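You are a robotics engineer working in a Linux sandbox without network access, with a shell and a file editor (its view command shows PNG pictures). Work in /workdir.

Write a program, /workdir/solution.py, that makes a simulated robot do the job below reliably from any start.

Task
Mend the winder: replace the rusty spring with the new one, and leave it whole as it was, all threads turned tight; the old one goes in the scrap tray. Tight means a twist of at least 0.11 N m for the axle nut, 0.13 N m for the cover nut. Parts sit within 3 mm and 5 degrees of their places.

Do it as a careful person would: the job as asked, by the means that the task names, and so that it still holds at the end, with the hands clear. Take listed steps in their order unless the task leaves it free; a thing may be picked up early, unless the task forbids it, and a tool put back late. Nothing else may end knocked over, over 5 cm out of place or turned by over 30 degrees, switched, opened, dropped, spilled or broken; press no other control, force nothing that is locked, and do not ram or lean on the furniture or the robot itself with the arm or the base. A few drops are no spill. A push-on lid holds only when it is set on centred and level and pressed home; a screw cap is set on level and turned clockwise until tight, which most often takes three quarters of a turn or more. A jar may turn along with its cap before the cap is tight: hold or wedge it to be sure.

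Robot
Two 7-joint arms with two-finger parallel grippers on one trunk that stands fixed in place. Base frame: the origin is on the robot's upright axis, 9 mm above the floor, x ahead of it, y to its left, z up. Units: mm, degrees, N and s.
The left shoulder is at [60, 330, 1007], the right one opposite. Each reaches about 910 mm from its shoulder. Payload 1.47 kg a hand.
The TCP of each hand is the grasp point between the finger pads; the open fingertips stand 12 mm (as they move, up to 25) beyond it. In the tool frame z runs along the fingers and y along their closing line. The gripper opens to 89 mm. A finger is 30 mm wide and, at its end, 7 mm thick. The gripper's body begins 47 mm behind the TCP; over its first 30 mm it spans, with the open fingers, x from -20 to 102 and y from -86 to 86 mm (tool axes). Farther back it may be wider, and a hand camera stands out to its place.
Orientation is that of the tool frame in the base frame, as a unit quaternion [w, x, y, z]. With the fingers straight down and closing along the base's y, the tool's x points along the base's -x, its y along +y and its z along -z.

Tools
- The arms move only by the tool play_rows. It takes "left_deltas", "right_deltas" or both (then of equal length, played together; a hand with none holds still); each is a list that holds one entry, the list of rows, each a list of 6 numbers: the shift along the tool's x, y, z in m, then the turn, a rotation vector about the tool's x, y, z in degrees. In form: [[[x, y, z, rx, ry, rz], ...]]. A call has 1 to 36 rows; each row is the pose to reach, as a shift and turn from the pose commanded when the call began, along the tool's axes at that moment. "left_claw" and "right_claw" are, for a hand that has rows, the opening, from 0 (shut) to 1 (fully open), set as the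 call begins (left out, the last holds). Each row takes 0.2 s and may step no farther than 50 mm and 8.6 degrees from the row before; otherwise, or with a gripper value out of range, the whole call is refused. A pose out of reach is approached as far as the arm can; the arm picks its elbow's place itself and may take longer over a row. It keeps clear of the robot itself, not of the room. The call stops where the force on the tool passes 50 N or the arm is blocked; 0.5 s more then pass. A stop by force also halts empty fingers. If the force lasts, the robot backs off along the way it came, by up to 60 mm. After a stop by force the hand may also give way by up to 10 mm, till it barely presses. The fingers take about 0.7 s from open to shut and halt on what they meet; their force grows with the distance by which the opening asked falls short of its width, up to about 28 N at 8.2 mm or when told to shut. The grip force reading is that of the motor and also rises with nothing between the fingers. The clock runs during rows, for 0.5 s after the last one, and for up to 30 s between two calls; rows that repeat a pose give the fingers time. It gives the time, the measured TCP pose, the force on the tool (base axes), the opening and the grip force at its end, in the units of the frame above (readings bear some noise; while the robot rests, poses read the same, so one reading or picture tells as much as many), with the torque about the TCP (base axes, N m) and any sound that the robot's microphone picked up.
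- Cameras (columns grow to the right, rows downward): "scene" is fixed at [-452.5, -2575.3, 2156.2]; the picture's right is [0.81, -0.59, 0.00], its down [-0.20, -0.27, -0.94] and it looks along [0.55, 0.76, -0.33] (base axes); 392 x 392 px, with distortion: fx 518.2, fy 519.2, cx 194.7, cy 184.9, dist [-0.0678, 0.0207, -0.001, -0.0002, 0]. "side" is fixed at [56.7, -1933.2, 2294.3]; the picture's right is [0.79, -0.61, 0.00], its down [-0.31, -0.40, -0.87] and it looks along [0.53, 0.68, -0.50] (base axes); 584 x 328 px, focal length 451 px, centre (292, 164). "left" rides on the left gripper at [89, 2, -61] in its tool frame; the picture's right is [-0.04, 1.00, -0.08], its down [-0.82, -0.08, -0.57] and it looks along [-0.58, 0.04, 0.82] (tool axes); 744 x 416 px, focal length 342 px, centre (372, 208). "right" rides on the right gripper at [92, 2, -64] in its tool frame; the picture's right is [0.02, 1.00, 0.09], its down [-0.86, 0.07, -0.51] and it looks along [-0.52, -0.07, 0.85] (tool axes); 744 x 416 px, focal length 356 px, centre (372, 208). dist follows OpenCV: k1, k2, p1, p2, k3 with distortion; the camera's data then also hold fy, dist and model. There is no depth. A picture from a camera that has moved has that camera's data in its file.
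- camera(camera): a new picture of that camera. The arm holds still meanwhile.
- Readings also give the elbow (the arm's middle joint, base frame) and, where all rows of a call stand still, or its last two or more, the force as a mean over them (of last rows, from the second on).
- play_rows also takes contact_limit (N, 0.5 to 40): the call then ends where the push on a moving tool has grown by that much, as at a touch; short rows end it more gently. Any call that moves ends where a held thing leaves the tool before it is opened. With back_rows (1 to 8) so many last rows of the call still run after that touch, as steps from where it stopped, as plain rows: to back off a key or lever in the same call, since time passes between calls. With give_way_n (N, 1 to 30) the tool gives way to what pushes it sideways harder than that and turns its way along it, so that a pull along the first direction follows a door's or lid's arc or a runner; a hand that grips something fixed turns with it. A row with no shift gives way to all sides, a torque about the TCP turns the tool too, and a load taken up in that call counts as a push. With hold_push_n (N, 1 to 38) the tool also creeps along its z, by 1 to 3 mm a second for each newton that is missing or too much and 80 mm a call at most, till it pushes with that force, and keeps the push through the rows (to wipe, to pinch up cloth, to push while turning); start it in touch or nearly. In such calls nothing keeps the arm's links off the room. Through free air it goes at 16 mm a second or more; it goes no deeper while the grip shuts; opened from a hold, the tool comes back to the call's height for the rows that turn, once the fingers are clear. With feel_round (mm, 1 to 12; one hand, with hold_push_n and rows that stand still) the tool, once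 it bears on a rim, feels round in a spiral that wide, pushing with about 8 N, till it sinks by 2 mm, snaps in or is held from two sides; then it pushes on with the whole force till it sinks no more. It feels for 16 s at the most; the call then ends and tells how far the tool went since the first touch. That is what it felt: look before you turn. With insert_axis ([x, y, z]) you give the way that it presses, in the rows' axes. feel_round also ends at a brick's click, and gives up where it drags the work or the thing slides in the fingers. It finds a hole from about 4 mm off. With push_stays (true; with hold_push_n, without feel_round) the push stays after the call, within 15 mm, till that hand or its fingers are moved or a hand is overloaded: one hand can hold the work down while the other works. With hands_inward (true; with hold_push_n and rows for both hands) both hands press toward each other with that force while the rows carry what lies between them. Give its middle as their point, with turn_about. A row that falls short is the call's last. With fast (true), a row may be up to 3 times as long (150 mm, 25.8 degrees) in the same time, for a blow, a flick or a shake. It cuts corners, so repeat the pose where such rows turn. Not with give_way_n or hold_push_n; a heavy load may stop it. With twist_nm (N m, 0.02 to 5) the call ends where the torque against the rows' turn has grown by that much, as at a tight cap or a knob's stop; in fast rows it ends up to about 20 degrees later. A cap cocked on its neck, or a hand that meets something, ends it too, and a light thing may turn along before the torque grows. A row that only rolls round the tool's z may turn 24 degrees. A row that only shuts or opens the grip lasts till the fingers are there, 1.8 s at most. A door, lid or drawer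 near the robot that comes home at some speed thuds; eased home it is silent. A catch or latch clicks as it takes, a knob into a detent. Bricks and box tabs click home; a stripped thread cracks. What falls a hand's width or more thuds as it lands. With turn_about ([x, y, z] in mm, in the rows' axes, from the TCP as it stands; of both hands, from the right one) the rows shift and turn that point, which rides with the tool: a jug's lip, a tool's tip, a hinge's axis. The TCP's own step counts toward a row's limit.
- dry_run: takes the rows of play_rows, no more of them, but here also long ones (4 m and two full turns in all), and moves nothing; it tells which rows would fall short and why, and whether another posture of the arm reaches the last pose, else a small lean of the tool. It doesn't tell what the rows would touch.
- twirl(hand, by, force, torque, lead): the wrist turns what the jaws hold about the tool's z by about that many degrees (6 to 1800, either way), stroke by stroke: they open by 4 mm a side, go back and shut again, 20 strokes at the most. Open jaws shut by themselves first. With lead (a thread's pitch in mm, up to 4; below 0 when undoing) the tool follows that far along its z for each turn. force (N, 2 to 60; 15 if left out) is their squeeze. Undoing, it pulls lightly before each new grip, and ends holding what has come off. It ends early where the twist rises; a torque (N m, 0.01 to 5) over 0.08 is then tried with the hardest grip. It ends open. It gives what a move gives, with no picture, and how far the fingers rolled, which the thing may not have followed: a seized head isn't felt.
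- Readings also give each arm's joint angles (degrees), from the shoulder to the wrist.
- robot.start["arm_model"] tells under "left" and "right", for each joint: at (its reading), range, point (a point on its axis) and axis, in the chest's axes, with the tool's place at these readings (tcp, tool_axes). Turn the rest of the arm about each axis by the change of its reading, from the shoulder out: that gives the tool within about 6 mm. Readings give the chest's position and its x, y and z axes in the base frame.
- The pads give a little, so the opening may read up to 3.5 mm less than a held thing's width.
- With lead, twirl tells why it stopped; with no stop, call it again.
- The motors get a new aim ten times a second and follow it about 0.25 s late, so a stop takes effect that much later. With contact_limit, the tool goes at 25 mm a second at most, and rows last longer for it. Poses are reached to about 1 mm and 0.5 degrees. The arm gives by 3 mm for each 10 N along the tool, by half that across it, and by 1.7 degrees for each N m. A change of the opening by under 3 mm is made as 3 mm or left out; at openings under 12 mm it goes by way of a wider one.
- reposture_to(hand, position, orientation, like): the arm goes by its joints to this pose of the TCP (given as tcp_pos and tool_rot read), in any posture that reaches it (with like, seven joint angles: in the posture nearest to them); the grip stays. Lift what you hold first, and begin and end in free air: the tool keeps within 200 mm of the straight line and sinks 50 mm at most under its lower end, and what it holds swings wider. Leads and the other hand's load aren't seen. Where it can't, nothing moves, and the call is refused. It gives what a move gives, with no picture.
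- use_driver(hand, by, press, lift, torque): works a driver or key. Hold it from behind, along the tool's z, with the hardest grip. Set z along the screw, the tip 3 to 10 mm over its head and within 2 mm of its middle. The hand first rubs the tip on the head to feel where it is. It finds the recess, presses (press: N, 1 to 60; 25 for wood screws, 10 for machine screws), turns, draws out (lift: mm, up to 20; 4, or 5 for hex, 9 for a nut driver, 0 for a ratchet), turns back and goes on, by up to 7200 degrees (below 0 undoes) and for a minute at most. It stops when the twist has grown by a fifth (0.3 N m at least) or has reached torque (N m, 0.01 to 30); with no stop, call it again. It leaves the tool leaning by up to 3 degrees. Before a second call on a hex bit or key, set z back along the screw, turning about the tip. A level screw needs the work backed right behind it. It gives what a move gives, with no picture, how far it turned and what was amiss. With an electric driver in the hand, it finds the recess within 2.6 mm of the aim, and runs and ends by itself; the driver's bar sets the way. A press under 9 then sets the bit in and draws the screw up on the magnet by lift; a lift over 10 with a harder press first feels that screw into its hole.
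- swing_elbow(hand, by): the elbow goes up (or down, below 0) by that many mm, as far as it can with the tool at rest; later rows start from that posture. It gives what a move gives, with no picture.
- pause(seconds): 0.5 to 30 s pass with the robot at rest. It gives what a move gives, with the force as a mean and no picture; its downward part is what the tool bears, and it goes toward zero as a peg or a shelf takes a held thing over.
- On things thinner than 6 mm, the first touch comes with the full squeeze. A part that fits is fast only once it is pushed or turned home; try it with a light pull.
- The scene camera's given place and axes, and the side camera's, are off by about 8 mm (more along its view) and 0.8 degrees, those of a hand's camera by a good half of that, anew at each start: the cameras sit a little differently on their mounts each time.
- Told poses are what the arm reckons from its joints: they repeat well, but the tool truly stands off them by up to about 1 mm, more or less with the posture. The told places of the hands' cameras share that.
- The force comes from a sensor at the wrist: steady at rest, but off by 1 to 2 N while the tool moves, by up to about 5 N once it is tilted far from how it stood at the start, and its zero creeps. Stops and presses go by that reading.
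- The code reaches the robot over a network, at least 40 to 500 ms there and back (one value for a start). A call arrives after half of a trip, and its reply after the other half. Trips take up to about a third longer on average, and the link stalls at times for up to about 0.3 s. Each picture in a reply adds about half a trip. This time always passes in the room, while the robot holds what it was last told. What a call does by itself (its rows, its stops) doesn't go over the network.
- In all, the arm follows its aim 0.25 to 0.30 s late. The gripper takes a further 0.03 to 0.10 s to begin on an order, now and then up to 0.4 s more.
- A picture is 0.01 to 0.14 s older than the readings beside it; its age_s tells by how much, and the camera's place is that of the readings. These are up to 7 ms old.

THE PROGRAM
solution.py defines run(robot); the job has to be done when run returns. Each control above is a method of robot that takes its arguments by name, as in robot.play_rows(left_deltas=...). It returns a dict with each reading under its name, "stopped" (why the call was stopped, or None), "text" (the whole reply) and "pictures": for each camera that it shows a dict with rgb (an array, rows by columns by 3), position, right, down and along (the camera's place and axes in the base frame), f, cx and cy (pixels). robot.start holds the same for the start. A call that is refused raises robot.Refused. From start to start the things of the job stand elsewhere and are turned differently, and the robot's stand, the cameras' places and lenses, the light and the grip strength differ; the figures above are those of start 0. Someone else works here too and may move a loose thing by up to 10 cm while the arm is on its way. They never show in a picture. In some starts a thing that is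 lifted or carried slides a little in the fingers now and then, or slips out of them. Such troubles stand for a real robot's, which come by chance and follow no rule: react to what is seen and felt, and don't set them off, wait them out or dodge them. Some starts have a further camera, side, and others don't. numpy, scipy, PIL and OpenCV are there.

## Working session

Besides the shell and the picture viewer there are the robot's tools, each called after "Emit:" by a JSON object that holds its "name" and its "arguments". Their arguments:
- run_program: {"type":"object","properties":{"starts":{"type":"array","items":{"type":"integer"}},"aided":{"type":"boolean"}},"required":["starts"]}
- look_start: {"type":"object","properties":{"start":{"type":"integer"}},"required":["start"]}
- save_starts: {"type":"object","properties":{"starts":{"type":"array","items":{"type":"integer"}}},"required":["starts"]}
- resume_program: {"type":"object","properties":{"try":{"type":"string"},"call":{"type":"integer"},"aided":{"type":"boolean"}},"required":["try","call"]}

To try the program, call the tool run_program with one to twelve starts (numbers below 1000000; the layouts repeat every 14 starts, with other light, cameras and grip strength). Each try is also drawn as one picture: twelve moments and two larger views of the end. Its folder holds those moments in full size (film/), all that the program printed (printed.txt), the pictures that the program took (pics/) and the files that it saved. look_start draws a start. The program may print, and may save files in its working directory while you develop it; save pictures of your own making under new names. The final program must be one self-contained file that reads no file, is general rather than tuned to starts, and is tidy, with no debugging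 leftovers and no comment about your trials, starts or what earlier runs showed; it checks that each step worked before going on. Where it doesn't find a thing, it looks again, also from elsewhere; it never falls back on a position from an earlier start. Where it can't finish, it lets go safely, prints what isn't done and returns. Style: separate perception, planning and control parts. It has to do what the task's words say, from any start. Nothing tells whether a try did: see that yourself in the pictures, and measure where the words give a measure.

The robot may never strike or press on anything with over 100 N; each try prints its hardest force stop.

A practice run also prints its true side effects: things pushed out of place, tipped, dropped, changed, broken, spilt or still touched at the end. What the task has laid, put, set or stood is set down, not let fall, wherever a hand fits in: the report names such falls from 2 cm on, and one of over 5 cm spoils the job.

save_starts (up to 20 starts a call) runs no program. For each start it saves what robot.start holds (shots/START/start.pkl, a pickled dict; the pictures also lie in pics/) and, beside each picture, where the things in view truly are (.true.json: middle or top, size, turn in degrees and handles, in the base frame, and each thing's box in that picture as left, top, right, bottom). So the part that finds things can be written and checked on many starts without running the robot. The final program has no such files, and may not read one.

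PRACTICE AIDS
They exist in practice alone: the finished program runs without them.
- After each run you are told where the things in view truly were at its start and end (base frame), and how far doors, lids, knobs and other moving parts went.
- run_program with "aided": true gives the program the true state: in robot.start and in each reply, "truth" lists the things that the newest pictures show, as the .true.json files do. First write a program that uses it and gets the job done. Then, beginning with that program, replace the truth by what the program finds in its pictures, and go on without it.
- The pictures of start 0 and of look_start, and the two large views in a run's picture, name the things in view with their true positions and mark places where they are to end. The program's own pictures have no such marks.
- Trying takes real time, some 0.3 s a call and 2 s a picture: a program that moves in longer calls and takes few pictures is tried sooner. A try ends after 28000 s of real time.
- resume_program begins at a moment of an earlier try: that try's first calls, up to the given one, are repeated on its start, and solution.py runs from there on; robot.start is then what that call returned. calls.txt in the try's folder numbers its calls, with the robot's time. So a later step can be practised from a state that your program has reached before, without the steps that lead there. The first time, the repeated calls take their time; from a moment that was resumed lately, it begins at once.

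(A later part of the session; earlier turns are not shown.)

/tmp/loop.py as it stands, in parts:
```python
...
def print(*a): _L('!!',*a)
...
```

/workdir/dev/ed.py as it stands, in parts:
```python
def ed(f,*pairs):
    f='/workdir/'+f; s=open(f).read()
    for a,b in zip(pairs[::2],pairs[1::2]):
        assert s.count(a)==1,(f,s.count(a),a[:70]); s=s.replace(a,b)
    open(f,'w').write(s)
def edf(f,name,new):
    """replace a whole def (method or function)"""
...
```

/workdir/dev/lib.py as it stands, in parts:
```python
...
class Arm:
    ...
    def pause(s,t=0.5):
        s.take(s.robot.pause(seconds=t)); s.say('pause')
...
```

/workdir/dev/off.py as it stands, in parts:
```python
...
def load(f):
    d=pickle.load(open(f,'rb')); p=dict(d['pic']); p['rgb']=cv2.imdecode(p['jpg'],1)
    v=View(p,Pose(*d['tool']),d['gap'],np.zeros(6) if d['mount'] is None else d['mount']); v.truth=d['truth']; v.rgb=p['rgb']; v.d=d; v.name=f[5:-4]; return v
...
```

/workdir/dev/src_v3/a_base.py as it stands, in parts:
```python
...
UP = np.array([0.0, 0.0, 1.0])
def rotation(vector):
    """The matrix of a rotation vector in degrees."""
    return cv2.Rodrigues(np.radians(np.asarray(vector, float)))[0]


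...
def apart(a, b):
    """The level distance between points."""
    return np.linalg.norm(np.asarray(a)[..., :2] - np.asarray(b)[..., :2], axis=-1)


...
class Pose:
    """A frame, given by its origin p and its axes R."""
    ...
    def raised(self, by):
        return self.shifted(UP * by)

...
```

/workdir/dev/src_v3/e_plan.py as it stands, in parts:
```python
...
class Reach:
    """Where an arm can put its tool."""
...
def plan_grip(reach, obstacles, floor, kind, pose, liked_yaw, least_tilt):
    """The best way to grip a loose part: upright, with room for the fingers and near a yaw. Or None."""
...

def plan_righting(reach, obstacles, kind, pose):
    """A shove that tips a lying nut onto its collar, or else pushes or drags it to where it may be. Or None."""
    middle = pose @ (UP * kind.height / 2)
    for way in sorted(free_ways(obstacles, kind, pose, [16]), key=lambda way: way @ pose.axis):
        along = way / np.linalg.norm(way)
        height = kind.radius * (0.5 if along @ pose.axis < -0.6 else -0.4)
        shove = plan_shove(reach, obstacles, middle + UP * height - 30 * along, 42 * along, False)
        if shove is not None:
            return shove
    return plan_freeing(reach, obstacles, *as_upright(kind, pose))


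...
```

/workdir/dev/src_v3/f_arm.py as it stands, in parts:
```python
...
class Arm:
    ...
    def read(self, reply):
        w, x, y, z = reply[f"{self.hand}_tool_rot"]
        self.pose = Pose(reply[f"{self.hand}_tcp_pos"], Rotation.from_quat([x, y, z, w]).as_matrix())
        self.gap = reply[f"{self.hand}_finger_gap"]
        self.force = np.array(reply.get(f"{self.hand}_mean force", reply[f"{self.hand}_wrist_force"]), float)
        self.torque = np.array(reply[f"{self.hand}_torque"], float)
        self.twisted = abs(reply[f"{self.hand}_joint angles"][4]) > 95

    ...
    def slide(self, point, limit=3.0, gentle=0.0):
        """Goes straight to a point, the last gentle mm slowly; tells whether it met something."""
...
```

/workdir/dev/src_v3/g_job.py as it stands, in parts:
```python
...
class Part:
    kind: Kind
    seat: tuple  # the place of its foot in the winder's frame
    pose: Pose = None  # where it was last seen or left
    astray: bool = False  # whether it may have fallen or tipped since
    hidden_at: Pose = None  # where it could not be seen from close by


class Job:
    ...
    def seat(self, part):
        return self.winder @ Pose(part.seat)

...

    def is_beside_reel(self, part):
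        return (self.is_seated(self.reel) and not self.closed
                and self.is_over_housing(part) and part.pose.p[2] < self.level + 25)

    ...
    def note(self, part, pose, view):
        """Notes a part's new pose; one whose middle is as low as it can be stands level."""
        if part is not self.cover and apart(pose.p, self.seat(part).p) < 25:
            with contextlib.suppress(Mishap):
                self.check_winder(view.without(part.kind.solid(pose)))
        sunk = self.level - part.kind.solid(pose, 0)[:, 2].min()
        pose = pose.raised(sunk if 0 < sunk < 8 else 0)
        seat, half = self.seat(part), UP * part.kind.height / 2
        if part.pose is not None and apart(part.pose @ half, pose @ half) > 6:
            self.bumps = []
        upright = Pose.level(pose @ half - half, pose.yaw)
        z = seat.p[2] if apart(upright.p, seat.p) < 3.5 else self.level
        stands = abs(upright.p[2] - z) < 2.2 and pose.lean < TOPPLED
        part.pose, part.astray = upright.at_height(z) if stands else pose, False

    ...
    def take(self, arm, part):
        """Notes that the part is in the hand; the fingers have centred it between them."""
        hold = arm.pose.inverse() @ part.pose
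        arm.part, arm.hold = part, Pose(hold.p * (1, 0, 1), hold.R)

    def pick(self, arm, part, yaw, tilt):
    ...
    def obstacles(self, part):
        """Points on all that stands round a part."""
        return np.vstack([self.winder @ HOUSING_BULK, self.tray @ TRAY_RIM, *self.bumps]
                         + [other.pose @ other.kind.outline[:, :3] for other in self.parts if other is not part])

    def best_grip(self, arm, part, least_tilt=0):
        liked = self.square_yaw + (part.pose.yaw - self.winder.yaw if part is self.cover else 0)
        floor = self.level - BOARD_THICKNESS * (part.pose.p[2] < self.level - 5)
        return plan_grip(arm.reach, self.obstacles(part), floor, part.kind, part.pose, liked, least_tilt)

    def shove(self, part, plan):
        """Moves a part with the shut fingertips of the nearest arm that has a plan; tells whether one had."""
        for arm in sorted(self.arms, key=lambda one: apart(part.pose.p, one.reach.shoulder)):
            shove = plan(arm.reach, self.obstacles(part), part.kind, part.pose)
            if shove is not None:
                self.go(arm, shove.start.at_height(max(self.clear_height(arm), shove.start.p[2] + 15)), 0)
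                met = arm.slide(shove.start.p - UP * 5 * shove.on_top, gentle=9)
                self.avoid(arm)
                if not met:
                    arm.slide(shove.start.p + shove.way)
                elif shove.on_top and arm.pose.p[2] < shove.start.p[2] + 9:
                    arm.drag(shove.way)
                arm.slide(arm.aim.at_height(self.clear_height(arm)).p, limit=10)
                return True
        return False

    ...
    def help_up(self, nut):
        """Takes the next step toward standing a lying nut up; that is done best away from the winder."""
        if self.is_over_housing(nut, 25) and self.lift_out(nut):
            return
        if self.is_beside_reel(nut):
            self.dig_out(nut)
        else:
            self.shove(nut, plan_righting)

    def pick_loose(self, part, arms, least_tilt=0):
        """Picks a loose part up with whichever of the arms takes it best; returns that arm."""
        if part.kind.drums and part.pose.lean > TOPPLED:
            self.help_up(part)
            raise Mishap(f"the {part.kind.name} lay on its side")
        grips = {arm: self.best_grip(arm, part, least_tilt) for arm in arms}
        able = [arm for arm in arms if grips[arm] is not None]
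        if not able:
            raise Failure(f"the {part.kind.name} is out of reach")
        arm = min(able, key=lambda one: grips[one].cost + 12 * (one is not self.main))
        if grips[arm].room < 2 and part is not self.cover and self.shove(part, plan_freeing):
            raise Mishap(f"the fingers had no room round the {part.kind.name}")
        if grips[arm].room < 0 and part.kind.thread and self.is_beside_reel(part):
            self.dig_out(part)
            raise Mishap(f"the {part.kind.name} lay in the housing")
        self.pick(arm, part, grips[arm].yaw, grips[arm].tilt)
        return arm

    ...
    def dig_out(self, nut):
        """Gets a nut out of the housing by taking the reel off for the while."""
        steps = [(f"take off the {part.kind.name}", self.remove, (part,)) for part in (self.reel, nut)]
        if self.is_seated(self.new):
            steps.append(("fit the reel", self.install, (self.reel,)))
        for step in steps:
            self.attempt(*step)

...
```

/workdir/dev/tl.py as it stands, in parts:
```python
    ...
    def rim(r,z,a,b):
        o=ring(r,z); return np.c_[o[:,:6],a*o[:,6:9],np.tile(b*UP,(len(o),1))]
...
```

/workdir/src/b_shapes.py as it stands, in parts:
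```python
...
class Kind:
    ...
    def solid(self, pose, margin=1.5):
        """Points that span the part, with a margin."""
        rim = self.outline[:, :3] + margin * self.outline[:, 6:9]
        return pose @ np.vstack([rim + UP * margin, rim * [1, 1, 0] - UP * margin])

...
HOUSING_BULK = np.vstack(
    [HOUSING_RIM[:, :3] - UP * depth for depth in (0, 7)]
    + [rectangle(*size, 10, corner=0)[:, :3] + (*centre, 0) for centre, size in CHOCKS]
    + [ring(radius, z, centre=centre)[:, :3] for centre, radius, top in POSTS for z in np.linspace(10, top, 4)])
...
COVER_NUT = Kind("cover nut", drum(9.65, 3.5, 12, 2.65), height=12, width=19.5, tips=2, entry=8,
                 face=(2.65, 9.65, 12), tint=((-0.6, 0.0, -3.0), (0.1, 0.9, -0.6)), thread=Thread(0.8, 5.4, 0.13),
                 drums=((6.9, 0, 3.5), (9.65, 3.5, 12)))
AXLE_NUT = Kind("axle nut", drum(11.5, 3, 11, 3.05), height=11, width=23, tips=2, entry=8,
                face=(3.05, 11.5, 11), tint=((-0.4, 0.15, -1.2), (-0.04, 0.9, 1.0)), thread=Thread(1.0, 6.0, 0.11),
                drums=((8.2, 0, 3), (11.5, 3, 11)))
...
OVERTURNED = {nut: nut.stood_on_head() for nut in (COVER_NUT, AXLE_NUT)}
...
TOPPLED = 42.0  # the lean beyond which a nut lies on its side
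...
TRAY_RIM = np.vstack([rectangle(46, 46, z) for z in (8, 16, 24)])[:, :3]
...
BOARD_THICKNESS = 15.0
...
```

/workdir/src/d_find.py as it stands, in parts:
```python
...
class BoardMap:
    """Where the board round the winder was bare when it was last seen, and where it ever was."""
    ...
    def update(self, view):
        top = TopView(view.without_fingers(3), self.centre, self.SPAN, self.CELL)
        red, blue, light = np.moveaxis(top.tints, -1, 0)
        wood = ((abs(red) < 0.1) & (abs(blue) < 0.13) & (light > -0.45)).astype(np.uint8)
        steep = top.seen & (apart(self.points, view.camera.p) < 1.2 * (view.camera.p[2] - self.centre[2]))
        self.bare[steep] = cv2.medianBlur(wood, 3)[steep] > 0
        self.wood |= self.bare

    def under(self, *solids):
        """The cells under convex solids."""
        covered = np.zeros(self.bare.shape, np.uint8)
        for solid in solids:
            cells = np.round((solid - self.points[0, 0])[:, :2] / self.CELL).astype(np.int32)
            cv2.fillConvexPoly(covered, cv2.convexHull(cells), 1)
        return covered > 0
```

```bash
cd /workdir && grep -B7 -A4 "passed its limit" runs/*/log.txt | sed 's/ J \[[^]]*\]//; s/  */ /g; s/runs.//; s/.log.txt//' | cut -c1-170
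```

```text
013_start13-164 PIC v017 straddle<pick<remove ('housing', [714.0, 73.0, 765.0], -93.0, 0)
013_start13- = winder winder housing [714.7 93.9 740.1] y-92.9 l0.0 true [715.2 95. 740. ] y-93 tilt 0 ERR [-0.4 -1.1 0.1]
013_start13-165 t331 L move<trim<straddle [714.8 93.6 815.1] y-3.1 l0.3 g38.8 F [ 0.1 -0.4 0.3] Tz0.01 
013_start13-166 t332 L move<trim<straddle [714.7 93.7 815.1] y-3.1 l0.5 g38.8 F [ 0.3 -0.3 0.2] Tz0.01 
013_start13-167 t333 L move<trim<straddle [714.8 93.6 815.1] y-3.6 l0.3 g38.8 F [ 0.2 -0.2 0.5] Tz0.00 
013_start13-168 t334 L slide<straddle<pick [714.8 94.2 798.6] y-3.6 l0.3 g38.8 F [ 0.1 -0.5 0.3] Tz0.01 
013_start13-169 t336 L grip<close_on<pick [714.8 94.2 798.5] y-3.6 l0.3 g38.8 F [ 0.1 -0.5 0.3] Tz0.01 
013_start13:170 t337 L grip<close_on<pick [714.4 94.4 797.7] y-3.6 l0.3 g29.9 F [-0.5 -0.1 1.7] Tz0.01 STOP 2 : the force on the tool passed its limit at 50 
013_start13-171 t339 L slide<pick<remove [714.1 94.4 834.9] y-3.6 l0.3 g29.9 F [ 0.1 -0.4 -0.7] Tz0.00 
013_start13- spot reel [682.5 246.7 739.6]
013_start13-172 t341 L move<go<lay_down [682.4 247.6 839.4] y-3.6 l0.3 g29.9 F [ 0.2 -0.4 -0.6] Tz0.00 
013_start13-173 t346 L slide<lay_down<park [682.7 246.9 781.6] y-3.6 l0.3 g29.9 F [ 0.2 -0.5 0.5] Tz0.01 STOP 18 : the force on the tool changed by as much as 
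--
014_start2- = spot8 z763 reel [724.5 136.7 763.7] y0.0 l0.0 true [725. 137. 763.] y-89 tilt 0 ERR [-0.5 -0.3 0.7]
014_start2-168 t392 L move<go<straddle [725. 136.8 834.4] y0.8 l0.2 g39.2 F [ 0.3 -0.2 0.9] Tz-0.01 
014_start2-169 PIC v017 straddle<pick<remove ('housing', [726.0, 115.0, 773.0], -89.0, 0)
014_start2- = winder winder housing [724.7 137.2 747.3] y-88.8 l0.0 true [725.6 137. 748. ] y-89 tilt 0 ERR [-0.9 0.2 -0.7]
014_start2-170 t394 L move<straddle<pick [724.4 137.2 825.4] y0.7 l0.1 g39.2 F [ 0.5 -0.1 0.6] Tz-0.02 
014_start2-171 t396 L slide<straddle<pick [724.5 137.2 805.3] y0.7 l0.1 g39.2 F [ 0.2 -0.4 0.9] Tz-0.02 
014_start2-172 t398 L grip<close_on<pick [724.6 137.1 805.5] y0.7 l0.2 g39.2 F [ 0.2 -0.4 0.9] Tz-0.01 
014_start2:173 t399 L grip<close_on<pick [724.8 137.7 804.9] y0.7 l0.2 g29.9 F [-0.3 0.1 2.5] Tz-0.02 STOP 1 : the force on the tool passed its limit at 50 N (the reading
014_start2-174 t402 L slide<pick<remove [724.8 137.9 842.9] y0.7 l0.2 g29.9 F [ 0.6 -0.3 -0.4] Tz-0.01 
014_start2- spot reel [607.6 128.4 746.9]
014_start2-175 t404 L move<go<lay_down [606.9 128. 845.5] y0.7 l0.1 g29.9 F [ 0.4 -0.2 -0.6] Tz-0.01 
014_start2-176 t408 L slide<lay_down<park [607.7 128.5 788.6] y0.7 l0.1 g29.9 F [ 0.7 -0.4 0.7] Tz-0.03 STOP 16 : the force on the tool changed by as much as was asked; t
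--
014_start2-300 t647 L move<go<put_on [724.4 136.6 848.9] y1.1 l0.3 g29.9 F [ 0.1 -0.1 -0.7] Tz-0.02 
014_start2-301 PIC v043 check_hold<put_on<install ('housing', [726.0, 115.0, 773.0], -89.0, 0)
014_start2- = held reel [724.7 136.2 807.1] y-0.1 l0.3 true [726. 137. 807.] y-89 tilt 0 ERR [-1.3 -0.8 0.1]
014_start2- = expected reel [724.4 136.2 806.6] y-0.1 l0.3 true [726. 137. 807.] y-89 tilt 0 ERR [-1.6 -0.8 -0.4]
014_start2- = winder winder housing [724.6 136.9 747.3] y-89.0 l0.0 true [725.6 137. 748. ] y-89 tilt 0 ERR [-1. -0. -0.7]
014_start2-302 t649 L move<put_on<install [723.5 136.3 844.9] y1.1 l0.2 g29.9 F [ 0.1 -0.5 -0.6] Tz-0.02 
014_start2-303 t650 L move<put_on<install [723.5 136.3 841.8] y0.6 l0.2 g29.9 F [ 0.1 0. -0.8] Tz-0.01 
014_start2:304 t654 L slide<lower<put_on [723.1 137.2 805.4] y0.6 l0.2 g29.9 F [ 0.8 0.3 -0.6] Tz-0.02 STOP 12 : the force on the tool passed its limit at 50 N (the readi
014_start2-305 t656 L grip<release<put_on [723. 137.2 805.6] y0.6 l0.2 g39.2 F [0.3 0.2 0.2] Tz-0.02 
014_start2-306 t657 L move<release<put_on [723.9 137.2 834.4] y0.6 l0.2 g39.2 F [ 0. 0.1 -0.2] Tz-0.02 
014_start2-307 t659 L move<go<view_of [674.3 44.7 892.4] y-25.3 l20.0 g88.9 F [ 0.1 0. -0.4] Tz-0.02 
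014_start2-308 PIC v044 view_of<check_home<install ('housing', [725.0, 115.0, 773.0], -89.0, 0)
--
018_start11- = spot8 z768 reel [721.5 135.2 767.6] y0.0 l0.0 true [721. 135. 768.] y-88 tilt 0 ERR [ 0.5 0.2 -0.4]
018_start11-255 t493 L _play<move<go [721.6 135.2 838.8] y2.2 l0.2 g38.7 F [-0.3 -0.5 0.1] Tz0.00 
018_start11-256 PIC v033 straddle<pick<remove ('housing', [722.0, 113.0, 777.0], -88.0, 0)
018_start11- = winder winder housing [721.6 135. 751.9] y-88.2 l0.0 true [721.2 135. 752. ] y-88 tilt 0 ERR [ 0.4 0. -0.1]
018_start11-257 t494 L _play<move<straddle [721.2 135.1 830.7] y2.1 l0.3 g38.7 F [-0.2 -0.3 0.1] Tz-0.01 
018_start11-258 t496 L _play<slide<straddle [721.8 135. 809.5] y2.1 l0.3 g38.7 F [-0.1 -0.1 0. ] Tz0.00 
018_start11-259 t498 L _play<grip<close_on [721.7 135. 809.5] y2.1 l0.3 g38.7 F [-0.2 -0.1 0. ] Tz0.00 
018_start11:260 t499 L _play<grip<close_on [721.6 135. 809.7] y2.1 l0.4 g29.9 F [-0.6 0.1 1. ] Tz0.00 STOP 3 : the force on the tool passed its limit at 50 N (the reading
018_start11-261 t501 L _play<slide<draw_up [721.4 135.2 847.4] y2.1 l0.3 g29.9 F [-0.2 -0.6 -0.8] Tz0.00 
018_start11- spot reel [605. 122.8 752. ]
018_start11-262 t503 L _play<move<go [604.7 122.7 850.9] y1.9 l0.3 g29.9 F [-0.1 -0.3 -1.1] Tz0.00 
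018_start11-263 t507 L _play<slide<lay_down [604.9 123. 793.9] y2.1 l0.4 g29.9 F [-0.2 -0.5 0.1] Tz0.00 STOP 17 : the force on the tool changed by as much as was asked; t
--
018_start5- = spot8 z766 reel [727.4 145.9 766.4] y0.0 l0.0 true [728. 146. 767.] y-87 tilt 0 ERR [-0.6 -0.1 -0.6]
018_start5-215 t424 L _play<move<go [727. 145.5 836.8] y4.1 l0.1 g39.3 F [ 0.1 -0.9 -0.2] Tz0.00 
018_start5-216 PIC v028 straddle<pick<remove ('housing', [730.0, 124.0, 776.0], -86.0, 0)
018_start5- = winder winder housing [728.1 145.8 750. ] y-86.2 l0.0 true [728.5 145.9 751. ] y-86 tilt 0 ERR [-0.4 -0.1 -1. ]
018_start5-217 t426 L _play<move<straddle [727.2 146.5 829. ] y3.6 l0.2 g39.3 F [ 0.1 -0.6 -0.2] Tz0.02 
018_start5-218 t428 L _play<slide<straddle [728.2 146. 807.9] y3.6 l0.2 g39.3 F [ 0. -0.3 0.2] Tz0.02 
018_start5-219 t429 L _play<grip<close_on [728.3 145.9 808.1] y3.6 l0.1 g39.3 F [-0. -0.5 0.1] Tz0.02 
018_start5:220 t430 L _play<grip<close_on [728.1 146.1 808. ] y3.6 l0.2 g30.0 F [-0.3 -0.1 1.2] Tz0.03 STOP 2 : the force on the tool passed its limit at 50 N (the readin
018_start5-221 t433 L _play<slide<draw_up [728.7 146.4 845.5] y3.6 l0.1 g30.0 F [ 0.4 -0.5 -0.7] Tz0.02 
018_start5- spot reel [716.4 265.3 750.1]
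018_start5-222 t435 L _play<move<go [716.9 266. 849.6] y3.6 l0.1 g30.0 F [-0.1 -0.4 -0.9] Tz0.00 
018_start5-223 t439 L _play<slide<lay_down [717.1 265.5 791.9] y3.6 l0.2 g30.0 F [ 0.4 -0.5 0.2] Tz0.01 STOP 18 : the force on the tool changed by as much as was asked; t
--
028_start203- = spot8 z758 reel [705.5 87.5 758.6] y0.0 l0.0 true [706. 88. 758.] y-85 tilt 0 ERR [-0.5 -0.5 0.6]
028_start203-177 t385 L move<go<straddle [705.7 87.9 829.1] y7.0 l0.2 g39.1 F [-0.4 -0.1 0.1] Tz0.01 
028_start203-178 PIC v017 straddle<pick<remove ('housing', [708.0, 66.0, 767.0], -83.0, 0)
028_start203- = winder winder housing [705.6 87.7 742. ] y-83.2 l0.0 true [705.3 87.8 742. ] y-83 tilt 0 ERR [ 0.3 -0.1 0. ]
028_start203-179 t387 L move<straddle<pick [705.6 87.8 821.5] y6.9 l0.2 g39.1 F [-0.4 0.1 0.2] Tz0.01 
028_start203-180 t389 L slide<straddle<pick [705.7 87.4 799.9] y6.9 l0.2 g39.1 F [-0.1 0.3 0.2] Tz0.01 
028_start203-181 t390 L grip<close_on<pick [705.8 87.4 800.3] y6.9 l0.2 g39.1 F [-0. 0.2 0.3] Tz0.02 
028_start203:182 t392 L grip<close_on<pick [705.2 87.5 799.3] y6.9 l0.1 g29.5 F [-0.6 0.5 1.5] Tz0.02 STOP 2 : the force on the tool passed its limit at 50 N (the reading
028_start203-183 t394 L slide<draw_up<pick [705.6 87.6 837.5] y6.9 l0.3 g29.5 F [ 0.3 0. -0.6] Tz0.01 
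028_start203- spot reel [579.4 78.2 741.8]
028_start203-184 t396 L move<go<lay_down [579.1 78.5 840.5] y6.9 l0.2 g29.5 F [-0.4 0. -1.4] Tz0.01 
028_start203-185 t400 L slide<lay_down<park [579.1 78.2 783.5] y6.9 l0.2 g29.5 F [ 0.6 -0.2 0.1] Tz0.01 STOP 16 : the force on the tool changed by as much as was asked; t
--
028_start204- = spot8 z758 reel [736.9 157.9 758. ] y0.0 l0.0 true [737. 157. 758.] y-93 tilt 0 ERR [-0.1 0.9 -0. ]
028_start204-157 t362 L move<go<straddle [736.6 158.6 828. ] y-4.1 l0.2 g39.3 F [-0.6 0.7 -0.8] Tz0.01 
028_start204-158 PIC v017 straddle<pick<remove ('housing', [736.0, 135.0, 767.0], -93.0, 0)
028_start204- = winder winder housing [737.2 157.9 741.9] y-93.4 l0.0 true [737.2 157. 742. ] y-93 tilt 0 ERR [ 0. 0.9 -0.1]
028_start204-159 t363 L move<straddle<pick [737.1 157.6 821.3] y-4.1 l0.1 g39.3 F [-0.3 0.3 -0.1] Tz0.00 
028_start204-160 t365 L slide<straddle<pick [737. 158. 800.4] y-4.2 l0.1 g39.3 F [ 0. 0.4 -0.1] Tz0.02 
028_start204-161 t367 L grip<close_on<pick [736.8 157.9 800.4] y-4.2 l0.1 g39.3 F [-0. 0.5 -0. ] Tz0.01 
028_start204:162 t368 L grip<close_on<pick [736.3 158.1 800.2] y-4.2 l0.1 g30.0 F [-0.6 0.7 1.1] Tz0.01 STOP 2 : the force on the tool passed its limit at 50 N (the readi
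028_start204-163 t371 L slide<draw_up<pick [736.3 158.2 837.8] y-4.2 l0.1 g30.0 F [-0.2 0.6 -1.1] Tz0.01 
028_start204- spot reel [611.2 169.5 742.1]
028_start204-164 t373 L move<go<lay_down [609.8 169.2 841.3] y-4.2 l0.1 g30.0 F [-0.6 0.7 -0.8] Tz0.00 
028_start204-165 t378 L slide<lay_down<park [610.6 169.6 783.6] y-4.2 l0.2 g30.0 F [-0.3 0.2 -0.1] Tz0.00 STOP 18 : the force on the tool changed by as much as was asked;
--
032_start217-178 t389 L move<go<straddle [705.9 85.4 828.4] y6.3 l0.1 g38.9 F [ 0. -0.2 0.3] Tz0.01 
032_start217-179 PIC v017 straddle<pick<remove ('housing', [709.0, 65.0, 767.0], -83.0, 0)
032_start217- = winder winder housing [706.6 86.1 741. ] y-83.2 l0.0 true [706.3 86.8 742. ] y-83 tilt 0 ERR [ 0.2 -0.7 -1. ]
032_start217-180 t391 L move<straddle<pick [706.5 86.8 820. ] y6.3 l0.1 g38.9 F [0.3 0. 0.1] Tz0.01 
032_start217-181 t393 L slide<straddle<pick [706.5 85.8 799. ] y6.3 l0.1 g38.9 F [ 0.3 -0.2 0.1] Tz0.01 
032_start217-182 t394 L grip<close_on<pick [706.6 85.8 799.1] y6.3 l0.1 g38.9 F [ 0.3 -0.1 -0.1] Tz0.01 
032_start217-183 t396 L grip<close_on<pick [706.6 85.8 799.1] y6.3 l0.1 g34.0 F [ 0.3 -0.1 -0.1] Tz0.01 
032_start217:184 t397 L grip<close_on<pick [707.2 86.8 798.7] y6.3 l0.3 g29.9 F [0.1 0.3 0.8] Tz0.02 STOP 3 : the force on the tool passed its limit at 50 N (the readings
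032_start217-185 t400 L slide<draw_up<pick [707.1 87.4 836.8] y6.3 l0.3 g29.9 F [ 0.2 -0.1 -1.1] Tz0.02 
032_start217- spot reel [580. 77.4 741.4]
032_start217-186 t402 L move<go<lay_down [580. 77.6 840.6] y6.3 l0.3 g29.9 F [ 0. -0.2 -0.9] Tz0.02 
032_start217-187 t406 L slide<lay_down<park [581.4 77.7 782.7] y6.3 l0.2 g29.9 F [ 0.1 -0.4 0.1] Tz0.01 STOP 17 : the force on the tool changed by as much as was asked; t
--
036_start226- = spot8 z763 reel [725.4 138.1 763.7] y0.0 l0.0 true [725. 138. 763.] y-89 tilt 0 ERR [0.4 0.1 0.7]
036_start226-166 t368 L move<go<straddle [724.8 137.6 834.3] y1.1 l0.4 g38.9 F [0.2 0. 0.6] Tz-0.01 
036_start226-167 PIC v017 straddle<pick<remove ('housing', [725.0, 116.0, 773.0], -89.0, 0)
036_start226- = winder winder housing [725.3 138.7 747.2] y-88.7 l0.0 true [724.6 138. 748. ] y-89 tilt 0 ERR [ 0.6 0.7 -0.8]
036_start226-168 t370 L move<straddle<pick [724.5 138.5 826. ] y1.0 l0.3 g38.9 F [ 0.2 -0.1 0.3] Tz-0.01 
036_start226-169 t372 L slide<straddle<pick [724.5 138.2 804.9] y1.0 l0.3 g38.9 F [ 0.2 -0.2 0.3] Tz-0.01 
036_start226-170 t373 L grip<close_on<pick [724.6 138.2 805.2] y1.0 l0.3 g38.9 F [ 0.2 -0.1 0.3] Tz-0.01 
036_start226:171 t375 L grip<close_on<pick [724. 138.7 804.7] y1.0 l0.4 g29.9 F [ 0. -0.1 0.9] Tz-0.01 STOP 3 : the force on the tool passed its limit at 50 N (the readin
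036_start226-172 t377 L slide<draw_up<pick [724.1 139. 843.6] y1.0 l0.3 g29.9 F [ 0.3 -0.2 -0.6] Tz-0.01 
036_start226- spot reel [599.7 138. 747.1]
036_start226-173 t380 L move<go<lay_down [597.8 137.4 846.5] y1.0 l0.2 g29.9 F [ 0.2 0. -0.6] Tz-0.02 
036_start226-174 t384 L slide<lay_down<park [599.2 137.4 788.7] y1.0 l0.3 g29.9 F [ 0.5 -0.3 0.5] Tz-0.02 STOP 17 : the force on the tool changed by as much as was asked;
--
039_start4009- = spot8 z766 reel [728.9 145.3 766.6] y0.0 l0.0 true [729. 146. 767.] y-86 tilt 0 ERR [-0.1 -0.7 -0.4]
039_start4009-166 t344 L move<go<straddle [728.7 144.9 837. ] y3.7 l0.1 g38.9 F [0.1 0.2 0.1] Tz-0.01 
039_start4009-167 PIC v017 straddle<pick<remove ('housing', [730.0, 124.0, 776.0], -86.0, 0)
039_start4009- = winder winder housing [728.9 146.1 750.3] y-86.3 l0.0 true [728.5 145.9 751. ] y-86 tilt 0 ERR [ 0.5 0.2 -0.7]
039_start4009-168 t345 L move<straddle<pick [729.3 145.4 829.3] y3.6 l0.0 g38.9 F [-0.2 -0.1 0.1] Tz-0.01 
039_start4009-169 t347 L slide<straddle<pick [729.2 146.8 808.7] y3.6 l0.0 g38.9 F [-0.2 0. 0.3] Tz-0.01 
039_start4009-170 t348 L grip<close_on<pick [729.2 146.7 808.8] y3.6 l0.0 g38.9 F [-0.2 -0. 0.2] Tz-0.01 
039_start4009:171 t349 L grip<close_on<pick [728.8 146.8 808.4] y3.6 l0.1 g30.0 F [-0.5 0.1 1.3] Tz-0.01 STOP 3 : the force on the tool passed its limit at 50 N (the read
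039_start4009-172 t352 L slide<draw_up<pick [729.3 146.6 845.9] y3.6 l0.1 g30.0 F [-0.1 0. -0.7] Tz-0.01 
039_start4009- spot reel [600.1 146. 750.6]
039_start4009-173 t354 L move<go<lay_down [600.1 145.9 850.4] y3.6 l0.1 g30.0 F [ 0.2 -0.2 -0.4] Tz-0.01 
039_start4009-174 t358 L slide<lay_down<park [600.2 145.4 792.4] y3.6 l0.2 g30.0 F [ 0.3 -0.5 0.6] Tz-0.02 STOP 18 : the force on the tool changed by as much as was asked
```

```bash
cd /workdir && cp -r src dev/src_v3b && python - <<'E'
import sys; sys.path.insert(0,'dev')
from ed import *
ed('src/g_job.py',
'''    hidden_at: Pose = None  # where it could not be seen from close by
''','''    hidden_at: Pose = None  # where it could not be seen from close by
    shove: Shove = None  # how it was last shoved, since it was last in a hand
''',
'''        arm.part, arm.hold = part, Pose(hold.p * (1, 0, 1), hold.R)
''','''        arm.part, arm.hold, part.shove = part, Pose(hold.p * (1, 0, 1), hold.R), None
''',
'''                if not met:
                    arm.slide(shove.start.p + shove.way)
''','''                if not met:
                    part.shove = shove
                    arm.slide(shove.start.p + shove.way)
''',
'''        if self.is_beside_reel(nut):
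            self.dig_out(nut)
        else:
            self.shove(nut, plan_righting)
''','''        if self.is_beside_reel(nut):
            self.dig_out(nut)
            return
        if nut.shove is not None and tips_upright(nut.shove.way, nut.pose):  # it only slid: try its other end
            nut.pose = nut.pose @ Pose(UP * nut.kind.height, rotation((180, 0, 0)))
        self.shove(nut, plan_righting)
''',
'''        return np.vstack([self.winder @ HOUSING_BULK, self.tray @ TRAY_RIM, *self.bumps]
                         + [other.pose @ other.kind.outline[:, :3] for other in self.parts if other is not part])
''','''        board = self.board.points[self.board.rim() & self.is_off_board(part)]
        return np.vstack([self.winder @ HOUSING_BULK, self.tray @ TRAY_RIM, board, *self.bumps]
                         + [other.pose @ other.kind.outline[:, :3] for other in self.parts if other is not part])
''',
'''        floor = self.level - BOARD_THICKNESS * (part.pose.p[2] < self.level - 5)
        return plan_grip(arm.reach, self.obstacles(part), floor, part.kind, part.pose, liked, least_tilt)
''','''        floor = self.level - BOARD_THICKNESS * self.is_off_board(part)
        return plan_grip(arm.reach, self.obstacles(part), floor, part.kind, part.pose, liked, least_tilt)
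''',
'''    def is_beside_reel(self, part):
''','''    def is_off_board(self, part):
        return part.kind.solid(part.pose, 0)[:, 2].min() < self.level - 8

    def is_beside_reel(self, part):
''',
'''        z = seat.p[2] if apart(upright.p, seat.p) < 3.5 else self.level
        stands = abs(upright.p[2] - z) < 2.2 and pose.lean < TOPPLED
''','''        z = seat.p[2] if apart(upright.p, seat.p) < 3.5 else floor
        stands = abs(upright.p[2] - z) < 2.2 and pose.lean < TOPPLED
''',
'''        sunk = self.level - part.kind.solid(pose, 0)[:, 2].min()
        pose = pose.raised(sunk if 0 < sunk < 8 else 0)
''','''        floor = self.floor_under(part.kind, pose)
        pose = pose.raised(max(0, floor - part.kind.solid(pose, 0)[:, 2].min()))
''',
'''    def is_off_board(self, part):
        return part.kind.solid(part.pose, 0)[:, 2].min() < self.level - 8
''','''    def floor_under(self, kind, pose):
        """The height of the board, or of the bench for a part that has fallen off it."""
        return self.level - BOARD_THICKNESS * (kind.solid(pose, 0)[:, 2].min() < self.level - 8)

    def is_off_board(self, part):
        return self.floor_under(part.kind, part.pose) < self.level
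''',
'''        floor = self.level - BOARD_THICKNESS * self.is_off_board(part)
''','''        floor = self.floor_under(part.kind, part.pose)
''',
'''        if grips[arm].room < 2 and part is not self.cover and self.shove(part, plan_freeing):
''','''        may_be_shoved = part is not self.cover and not self.is_off_board(part)
        if grips[arm].room < 2 and may_be_shoved and self.shove(part, plan_freeing):
''')
ed('src/e_plan.py',
'''def plan_righting(''','''def tips_upright(way, pose):
    """Whether a push this way goes from the head of a lying nut toward its collar."""
    return way @ pose.axis < -0.6 * np.linalg.norm(way)


def plan_righting(''',
'''(0.5 if along @ pose.axis < -0.6 else -0.4)''','''(0.5 if tips_upright(way, pose) else -0.4)''')
ed('src/d_find.py',
'''    def under(self, *solids):
''','''    def rim(self):
        """The cells along the board's edge."""
        whole = self.under(self.points[cv2.erode(self.bare.astype(np.uint8), np.ones((3, 3), np.uint8)) > 0])
        return whole & (cv2.erode(whole.astype(np.uint8), np.ones((7, 7), np.uint8)) == 0)

    def under(self, *solids):
''')
E
cat src/c_view.py | head -120; cat dev/loop.py dev/loop.sh dev/slip.sh; python dev/lg.py 057_302 392 412 200 | grep -v None
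```

```text
# ======================================================================================
# Perception
# ======================================================================================


def camera_pose(picture):
    axes = np.array([picture["right"], picture["down"], picture["along"]], float).T
    return Pose(picture["position"], Rotation.from_matrix(axes).as_matrix())


class View:
    """A picture of a hand's camera, with the tool's pose and opening at that moment."""

    def __init__(self, picture, tool, gap, mount):
        self.image = cv2.GaussianBlur(np.sqrt(picture["rgb"].astype(np.float32) * 255), (0, 0), 0.6)
        self.focal = float(picture["f"])
        self.centre = np.array([picture["cx"], picture["cy"]]) - 0.5
        self.told, self.tool, self.gap = camera_pose(picture), tool, gap
        self.camera = self.told @ Pose().nudged(mount)
        self.clear = np.zeros(self.image.shape[:2], np.uint8)
        self.clear[3:-3, 3:-3] = 1

    def remounted(self, mount):
        """This view, had the camera sat off its told place by so much."""
        other = copy.copy(self)
        other.camera = self.told @ Pose().nudged(mount)
        return other

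    def without(self, *solids):
        """This view with convex solids, each given by its corners, masked out."""
        other = copy.copy(self)
        other.clear = self.clear.copy()
        for corners in solids:
            pixels = np.clip(self.project(corners), -5000, 5000).astype(np.int32)
            cv2.fillConvexPoly(other.clear, cv2.convexHull(pixels), 0)
        return other

    def without_fingers(self, margin=0.8):
        return self.without(*[self.tool @ list(itertools.product(*box)) for box in finger_boxes(self.gap, margin)])

    def project(self, points):
        local = (points - self.camera.p) @ self.camera.R
        return local[..., :2] / np.maximum(local[..., 2:], 1.0) * self.focal + self.centre

    def on_level(self, pixel, z):
        """Where the ray of a pixel meets the height z."""
        ray = self.camera.R @ [*((pixel - self.centre) / self.focal), 1.0]
        return self.camera.p + ray * (z - self.camera.p[2]) / ray[2]

    def shows(self, pixels):
        height, width = self.clear.shape
        index = np.clip(np.round(pixels), 0, [width - 1, height - 1]).astype(int)
        return self.clear[index[..., 1], index[..., 0]] > 0

    def colours(self, pixels):
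        """The picture at a grid of pixels."""
        return cv2.remap(self.image, pixels.astype(np.float32), None, cv2.INTER_LINEAR,
                         borderMode=cv2.BORDER_REPLICATE)


class EdgeMatch:
    """The edges of a picture that lie within reach (pixels) of a placed outline."""

    def __init__(self, view, outline, pose, reach):
        points, outward = pose @ outline[:, :3], outline[:, 6:9] @ pose.R.T
        sight = view.camera.p - points
        facing = (outline[:, 10] == 0) | ((sight * outward).sum(1) > 0.2 * np.linalg.norm(sight, axis=1))
        pixels = view.project(points)
        along = view.project(points + 0.2 * outline[:, 3:6] @ pose.R.T) - pixels
        along /= np.linalg.norm(along, axis=1, keepdims=True) + 1e-9
        across = along[:, ::-1] * [1, -1]
        across *= np.sign(((view.project(points + 0.2 * outward) - pixels) * across).sum(1))[:, None]

        steps = np.arange(-reach - 1, reach + 1.25, 0.5)
        scan = pixels[:, None] + steps[None, :, None] * across[:, None]
        profile = sum(view.colours(scan + k * along[:, None]) for k in (-1, 0, 1)) / 3
        drop = profile[:, :-2] - profile[:, 2:]
        strength = np.linalg.norm(drop, axis=2)
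        before, middle, after = strength[:, :-2], strength[:, 1:-1], strength[:, 2:]
        steps = steps[2:-2]
        peaks = (middle >= before) & (middle > after) & (middle > 4) & (drop[:, 1:-1, 2] * outline[:, 9:10] >= 0)
        merit = peaks * np.tanh(middle / 25) * np.exp(-0.7 * (steps / reach) ** 2)
        best = np.arange(len(points)), merit.argmax(1)
        bend = np.minimum(before[best] - 2 * middle[best] + after[best], -1e-6)
        offsets = steps[best[1]] + 0.25 * np.clip((before[best] - after[best]) / bend, -1, 1)

        self.expected = facing
        self.visible = facing & view.shows(pixels)
        self.found = self.visible & peaks[best]
        self.edges, self.across = pixels + offsets[:, None] * across, across

    def misfit(self, view, outline, pose):
        """The distances in pixels from the placed outline to the edges found."""
        return ((view.project(pose @ outline[:, :3]) - self.edges) * self.across).sum(1)[self.found]


def grain(image, faint):
    """Which way a picture's edges and stripes run, as the cosine and sine of twice the angle across them.

    Both fade where the square of the contrast is below faint.
    """
    dx, dy = (cv2.Sobel(image, cv2.CV_32F, *order) / 8 for order in ((1, 0), (0, 1)))
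    xx, yy, xy = (dx * dx).sum(2), (dy * dy).sum(2), (dx * dy).sum(2)
    return np.dstack([xx - yy, 2 * xy]) / (xx + yy + faint)[..., None]


class GrainMatch:
    """The grain of a view round a grid of places, at any of which a small thing may be."""
    REACH = 32

    def __init__(self, view, places):
        pixels = np.clip(view.project(places), 0, np.array(view.clear.shape[::-1]) - 2)
        corner, size = np.floor(pixels.min((0, 1))), np.ptp(pixels, axis=(0, 1)).astype(int) + 3
        patch = grain(cv2.getRectSubPix(view.image, size + 2 * self.REACH, corner + (size - 1) / 2), 10)
        self.patch = patch - cv2.GaussianBlur(patch, (0, 0), 6)  # takes out wide patterns
        self.view, self.seen, self.pixels = view, view.shows(pixels), (pixels - corner).astype(np.float32)

    def scores(self, outline, pose):
        """How well the grain runs along an outline, were the origin of its pose at each of the places."""
        pixels = self.view.project(pose @ outline[:, :3])

# drop loop
_S['tmax']=2000; _S['pmax']=260
_rng=np.random.default_rng(); _out=[]
_COUNTS=COUNTS
_quiet=print
def print(*a): _L('!!',*a)
def _drop(j,part):
    j.find(part)
    if j.is_seated(part): j.remove(part); j.find(part)
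    if part.kind.on_head: j.tumble(part); raise Mishap('tumbled')
    a=j.pick_loose(part,j.arms)
    if a is not j.main or a.aim.lean>8:
        j.park(a); j.find(part); a=j.pick_loose(part,[j.main])
    for _ in range(100):
        u=_rng.random()
        foot=j.winder@(MIDDLE+_rng.uniform(-130,130),0,0)+(_rng.uniform(-120,50),0,0) if u<.7 else j.seat(part).p
        goal=j.carry_pose(a,foot); goal=goal.at_height(j.clear_height(a))
        if a.reach.has(goal) and apart(goal.p,a.aim.p)>60: break
    a.move(a.aim.at_height(goal.p[2])); s=a.aim; ch=s.toward(goal); n=math.ceil(max(apart(goal.p,s.p)/30,math.sqrt(apart(goal.p,s.p)/4)))
    path=[s.nudged(ch*k) for k in (1-np.cos(np.linspace(0,math.pi,n+1)[1:]))/2]
    i=int(_rng.integers(0,n)); w=part.kind.width
    if i: a.play(path[:i],fast=True)
    a.play((path[i:]+[path[-1]]*2)[:2],w+14,fast=True); _L('   DROP',part.kind.name,'at',j.winder.inverse()@(a.aim@a.hold).p)
    part.pose=a.pose@a.hold; a.part=None; part.astray=True; _S['fresh']=part
_look1=Arm.look
def _look2(a):
    v=_look1(a); p=_S.pop('fresh',None)
    if p is not None:
        t=_true(p.kind.name,p.pose.p); _out.append('%s'%(t and t[1])); _L('   FELL',p.kind.name,t and t[1],t and _S['job'].winder.inverse()@t[0].p)
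    return v
_look2.__code__=_look2.__code__.replace(co_name='_look'); Arm.look=_look2
def _mend(j):
    j.attempt('survey',j.survey,())
    try:
        for part,n in zip(j.parts,_COUNTS):
            if not any(_COUNTS[j.parts.index(part):]): break
            if part is not j.new: j.attempt('take off '+part.kind.name,j.remove,(part,))
            if not n: continue
            _out.append('|'+part.kind.name[:4])
            try:
                for k in range(n): j.attempt('drop '+part.kind.name,lambda p:_drop(j,p),(part,))
                j.attempt('clear '+part.kind.name,j.remove,(part,))
            except Failure as f:
                _L('!! FAILURE',f); _out.append('FAIL(v%d)'%_S['pic']); j.bumps=[]
    finally: _print(' '.join(_out))
    return []
Job.mend=_mend
cd /workdir; sed "s/=COUNTS/=$1/" dev/loop.py > /tmp/loop.py; sh dev/build.sh /tmp/loop.py
# usage: slip.sh run_start step count seed ndrops prob
cd /workdir; sed "s/SEED/$4/;s/COUNT/$5/;s/PROB/$6/" dev/slip.py > /tmp/slip.py
if [ "$1" = all ]; then sh dev/build.sh /tmp/slip.py; else python dev/rs.py $1 $2 $3 /tmp/slip.py; fi
392 t954 L move<go<view_of [489. 193.3 863.2] y-17.4 l20.0 g88.8 F [0.1 -0.5 0.4] Tz0.02
393 PIC v079 view_of<find<install (h [736.0, 134.0, 767.0], -94.0, 0)
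 = search axle nut [522.2 111.3 724.6] y-14.6 l0.0 true [522. 112. 727.5] y26 tilt 180 ERR [0.2 -0.7 -2.9]
 grip L 0 y-4 t0 room43.7
 grip L 0 y-4 t0 room43.7
394 t958 L move<go<straddle [522.6 111.3 815.8] y-3.9 l0.4 g31.5 F [0. -0.4 0.2] Tz-0.01
395 PIC v080 straddle<pick<pick_loose (h [736.0, 134.0, 767.0], -94.0, 0)
!! While trying to fit the axle nut: the axle nut lies the other way up.
396 t959 L grip<free_hand [522.3 111.6 815.6] y-3.9 l0.2 g40.8 F [0. -0.4 0.1] Tz-0.02
397 t960 L slide<free_hand [522. 111.5 829.3] y-3.9 l0.2 g40.8 F [-0.1 -0.6 0.3] Tz0.00
398 t962 L move<go<view_of [496.7 122.7 862.9] y-25.3 l19.9 g88.8 F [0.1 -0.6 0.] Tz0.03
399 PIC v081 view_of<find<install (h [736.0, 134.0, 767.0], -94.0, 0)
400 t964 L move<go<view_of [495.8 194.4 863.8] y-17.0 l20.1 g88.8 F [0. -0.5 0.3] Tz0.03
401 PIC v082 view_of<find<install (h [736.0, 134.0, 767.0], -94.0, 0)
 = search^ axle nut [522.2 110.9 725.3] y-14.6 l0.0 true [522. 112. 727.5] y26 tilt 180 ERR [0.2 -1.1 -2.2]
 grip L 0 y-4 t0 room43.7
 grip L 0 y-4 t0 room43.7
402 t967 L move<go<straddle [522.5 110.6 815.4] y-3.9 l0.4 g32.4 F [0.1 -0.4 -0.3] Tz0.00
403 PIC v083 straddle<pick<pick_loose (h [736.0, 134.0, 767.0], -94.0, 0)
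 = spot10 z725 axle nut [521.2 111. 725.3] y0.0 l0.0 true [522. 112. 727.5] y26 tilt 180 ERR [-0.8 -1. -2.2]
 = measure axle nut [521.2 111. 725.3] y0.0 l0.0 true [522. 112. 727.5] y26 tilt 180 ERR [-0.8 -1. -2.2]
404 t968 L move<straddle<pick [521.1 111.1 807.] y-3.9 l0.2 g32.4 F [0. -0.4 -0.1] Tz0.00
405 t971 L slide<straddle<pick [521.1 110.3 767.3] y-3.9 l0.2 g32.1 F [0. 0.1 0.9] Tz0.01 STOP 10 force was asked; the comma
!! While trying to fit the axle nut: a finger met something beside the axle nut.
406 t972 L grip<free_hand [521.4 111. 767.1] y-4.4 l0.2 g41.1 F [-0.1 -0.4 0.2] Tz0.00
407 t976 L slide<free_hand [521.2 111.2 829.4] y-4.4 l0.2 g41.1 F [0.1 -0.5 0.1] Tz-0.01
408 t977 L move<go<view_of [495.9 124. 863.9] y-25.6 l20.3 g88.8 F [-0.1 -0.6 -0.1] Tz0.04
409 PIC v084 view_of<find<install (h [736.0, 134.0, 767.0], -94.0, 0)
410 t979 L move<go<view_of [494.7 194.6 863.9] y-17.3 l20.2 g88.8 F [-0.2 -0.5 0.3] Tz0.05
411 PIC v085 view_of<find<install (h [736.0, 134.0, 767.0], -94.0, 0)
 = search^ axle nut [521.9 111. 725.5] y0.0 l0.0 true [522. 112. 727.5] y26 tilt 180 ERR [-0.1 -1. -2.]
 grip L 6 y56 t0 room5.5
 grip L 6 y56 t0 room5.5
412 t982 L move<go<straddle [521.4 111.6 815.4] y55.8 l0.0 g32.1 F [-0.1 -0.6 0.] Tz0.00
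```

```bash
cd /workdir && python - <<'E'
import sys; sys.path.insert(0,'dev')
from ed import *
edf('src/d_find.py','rim','')
ed('src/g_job.py','''        board = self.board.points[self.board.rim() & self.is_off_board(part)]
''','''        board = self.board.bare_round(part.pose.p, 50 * self.is_off_board(part))
''')
ed('src/d_find.py',
'''    def under(self, *solids):
''','''    def bare_round(self, point, distance):
        return self.points[self.bare & (apart(self.points, point) < distance)]

    def under(self, *solids):
''')
E
cat > dev/z302.py <<'E'
exec(open('/workdir/dev/off.py').read())
import time
vs=[load(f'runs/057_start302/v{n:03d}.pkl') for n in (76,77,78,79,80,81,82)]
lv=vs[0].d['winder'][0]; print(lv)
b=BoardMap(vs[0],np.array(lv))
nut=np.array([522,111,lv[2]-15])
for v in vs:
    b.update(v); o=b.bare_round(nut,50); print(v.name,len(o),apart(o,nut).min())
r=Reach(np.array([60,330,1007.]))
for k in (AXLE_NUT,OVERTURNED[AXLE_NUT],COVER_NUT,OVERTURNED[COVER_NUT]):
  for dx in (0,-3,-6):
    t=time.time(); print(k.name,k.on_head,dx,plan_grip(r,o,lv[2]-15,k,Pose(nut+[dx+11.5-k.radius,0,0]),-4,0),round(time.time()-t,2))
E
python dev/z302.py; tail -25 src/d_find.py
```

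```text
[738.43 155.1  741.96]
057_start302/v076 296 12.466130741121162
057_start302/v077 304 12.466130741121162
057_start302/v078 297 14.219004706157353
057_start302/v079 305 12.466130741121162
057_start302/v080 300 12.466130741121162
057_start302/v081 295 14.219004706157353
057_start302/v082 299 13.030435727335655
axle nut False 0 Grip(cost=np.float64(58.08715240013964), yaw=-4.0, tilt=45, room=np.float64(2.382383049556015)) 0.06
axle nut False -3 Grip(cost=np.float64(30.091731091190276), yaw=-4.0, tilt=0, room=np.float64(0.5144069517334522)) 0.07
axle nut False -6 Grip(cost=np.float64(7.3017244313679885), yaw=-4.0, tilt=0, room=np.float64(3.2978296812806214)) 0.06
axle nut True 0 Grip(cost=np.float64(58.08715240013964), yaw=-4.0, tilt=45, room=np.float64(2.382383049556015)) 0.06
axle nut True -3 Grip(cost=np.float64(30.091731091190276), yaw=-4.0, tilt=0, room=np.float64(0.5144069517334522)) 0.06
axle nut True -6 Grip(cost=np.float64(7.3017244313679885), yaw=-4.0, tilt=0, room=np.float64(3.2978296812806214)) 0.06
cover nut False 0 Grip(cost=np.float64(70.67481940469659), yaw=-4.0, tilt=45, room=np.float64(0.9329673965232281)) 0.06
cover nut False -3 Grip(cost=np.float64(53.74482987525686), yaw=-4.0, tilt=0, room=np.float64(-1.33108654124727)) 0.06
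cover nut False -6 Grip(cost=np.float64(20.681246144246693), yaw=-4.0, tilt=0, room=np.float64(1.452336188299899)) 0.06
cover nut True 0 Grip(cost=np.float64(70.67481940469659), yaw=-4.0, tilt=45, room=np.float64(0.9329673965232281)) 0.06
cover nut True -3 Grip(cost=np.float64(53.74482987525686), yaw=-4.0, tilt=0, room=np.float64(-1.33108654124727)) 0.07
cover nut True -6 Grip(cost=np.float64(20.681246144246693), yaw=-4.0, tilt=0, room=np.float64(1.452336188299899)) 0.06
        self.points = TopView(view, centre, self.SPAN, self.CELL).points
        self.bare = np.zeros(self.points.shape[:2], bool)
        self.wood = self.bare.copy()
        self.update(view)

    def update(self, view):
        top = TopView(view.without_fingers(3), self.centre, self.SPAN, self.CELL)
        red, blue, light = np.moveaxis(top.tints, -1, 0)
        wood = ((abs(red) < 0.1) & (abs(blue) < 0.13) & (light > -0.45)).astype(np.uint8)
        steep = top.seen & (apart(self.points, view.camera.p) < 1.2 * (view.camera.p[2] - self.centre[2]))
        self.bare[steep] = cv2.medianBlur(wood, 3)[steep] > 0
        self.wood |= self.bare

    def bare_round(self, point, distance):
        return self.points[self.bare & (apart(self.points, point) < distance)]

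    def under(self, *solids):
        """The cells under convex solids."""
        covered = np.zeros(self.bare.shape, np.uint8)
        for solid in solids:
            cells = np.round((solid - self.points[0, 0])[:, :2] / self.CELL).astype(np.int32)
            cv2.fillConvexPoly(covered, cv2.convexHull(cells), 1)
        return covered > 0
```

```bash
cd /workdir && python - <<'E'
import sys; sys.path.insert(0,'dev')
from ed import *
edf('src/d_find.py','bare_round','''
    def bare_round(self, point, distance):
        """Points on the bare board, right up to its edge, within a distance of a point."""
        bare = cv2.dilate(self.bare.astype(np.uint8), np.ones((3, 3), np.uint8)) > 0
        return self.points[bare & (apart(self.points, point) < distance)]
''')
E
cat > dev/rm.sh <<'E'
# usage: rm.sh run_start step count part_index "x,y,z"  -> resume in the middle of a step (give the call yourself)
cd /workdir; cat > /tmp/rm.py <<END
_restore0=_restore
def _restore(j,d):
    _restore0(j,d); _S['tmax']=4000
    for a in j.arms: a.read(j.robot.r.pause(seconds=0.5)); a.aim=a.pose
    p=j.parts[$4]; p.pose=Pose(($5)); p.astray=True
END
python dev/rs.py $1 $2 $3 /tmp/rm.py
E
sh dev/rm.sh 057_302 10 1 3 "522,111,727"; sed -n '340,344p;386,390p' runs/057_start302/calls.txt
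```

```text
2136 solution.py
try 057_start302 call 269
340 752.3 s play_rows
341 753.8 s play_rows
342 755.5 s play_rows
343 756.9 s play_rows
344 757.1 s camera
386 941.2 s play_rows
387 944.9 s play_rows
388 948.4 s play_rows
389 951.5 s play_rows
390 952.4 s play_rows
```

Emit:
{"name": "resume_program", "arguments": {"try": "057_start302", "call": 388, "aided": true}}

```text
start 302: the program ran to its end; ended at 1152 s after 101 calls; force stops 0; side effects: none; picture: runs/058_start302/film.png
truly, at the start (base frame, mm): new spring middle [766.0, 13.0, 748.0], turned 176.0 degrees; winder cover middle [736.0, 135.0, 780.0], turned -94.0 degrees; cover nut middle [699.0, 199.0, 788.0], turned -58.0 degrees; cover nut middle [773.0, 70.0, 788.0], turned -92.0 degrees; winder scrap top [685.0, -117.0, 746.0], turned 164.0 degrees; scrap tray middle [685.0, -117.0, 754.0], turned 164.0 degrees; winder work board middle [696.0, 137.0, 739.0], turned -94.0 degrees; winder housing middle [736.0, 135.0, 767.0], turned -94.0 degrees
truly, at the end (base frame, mm): new spring middle [737.0, 156.0, 752.0], turned -157.0 degrees; strap reel middle [738.0, 156.0, 771.0], turned -68.0 degrees; guide roller middle [703.0, 87.0, 758.0], turned -105.0 degrees; guide roller middle [735.0, 84.0, 758.0], turned -113.0 degrees; winder cover middle [736.0, 311.0, 764.0], turned -94.0 degrees; axle nut middle [738.0, 156.0, 790.0], turned 139.0 degrees; cover nut middle [620.0, 66.0, 748.0], turned 136.0 degrees; rusty spring middle [686.0, -118.0, 752.0], turned -108.0 degrees; winder scrap top [685.0, -118.0, 746.0], turned 164.0 degrees; winder work board middle [696.0, 137.0, 739.0], turned -94.0 degrees; scrap tray middle [685.0, -118.0, 754.0],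 turned 164.0 degrees; winder housing middle [736.0, 134.0, 767.0], turned -94.0 degrees
[t1152 c368] The winder is mended and the rusty spring is in the scrap tray.
```

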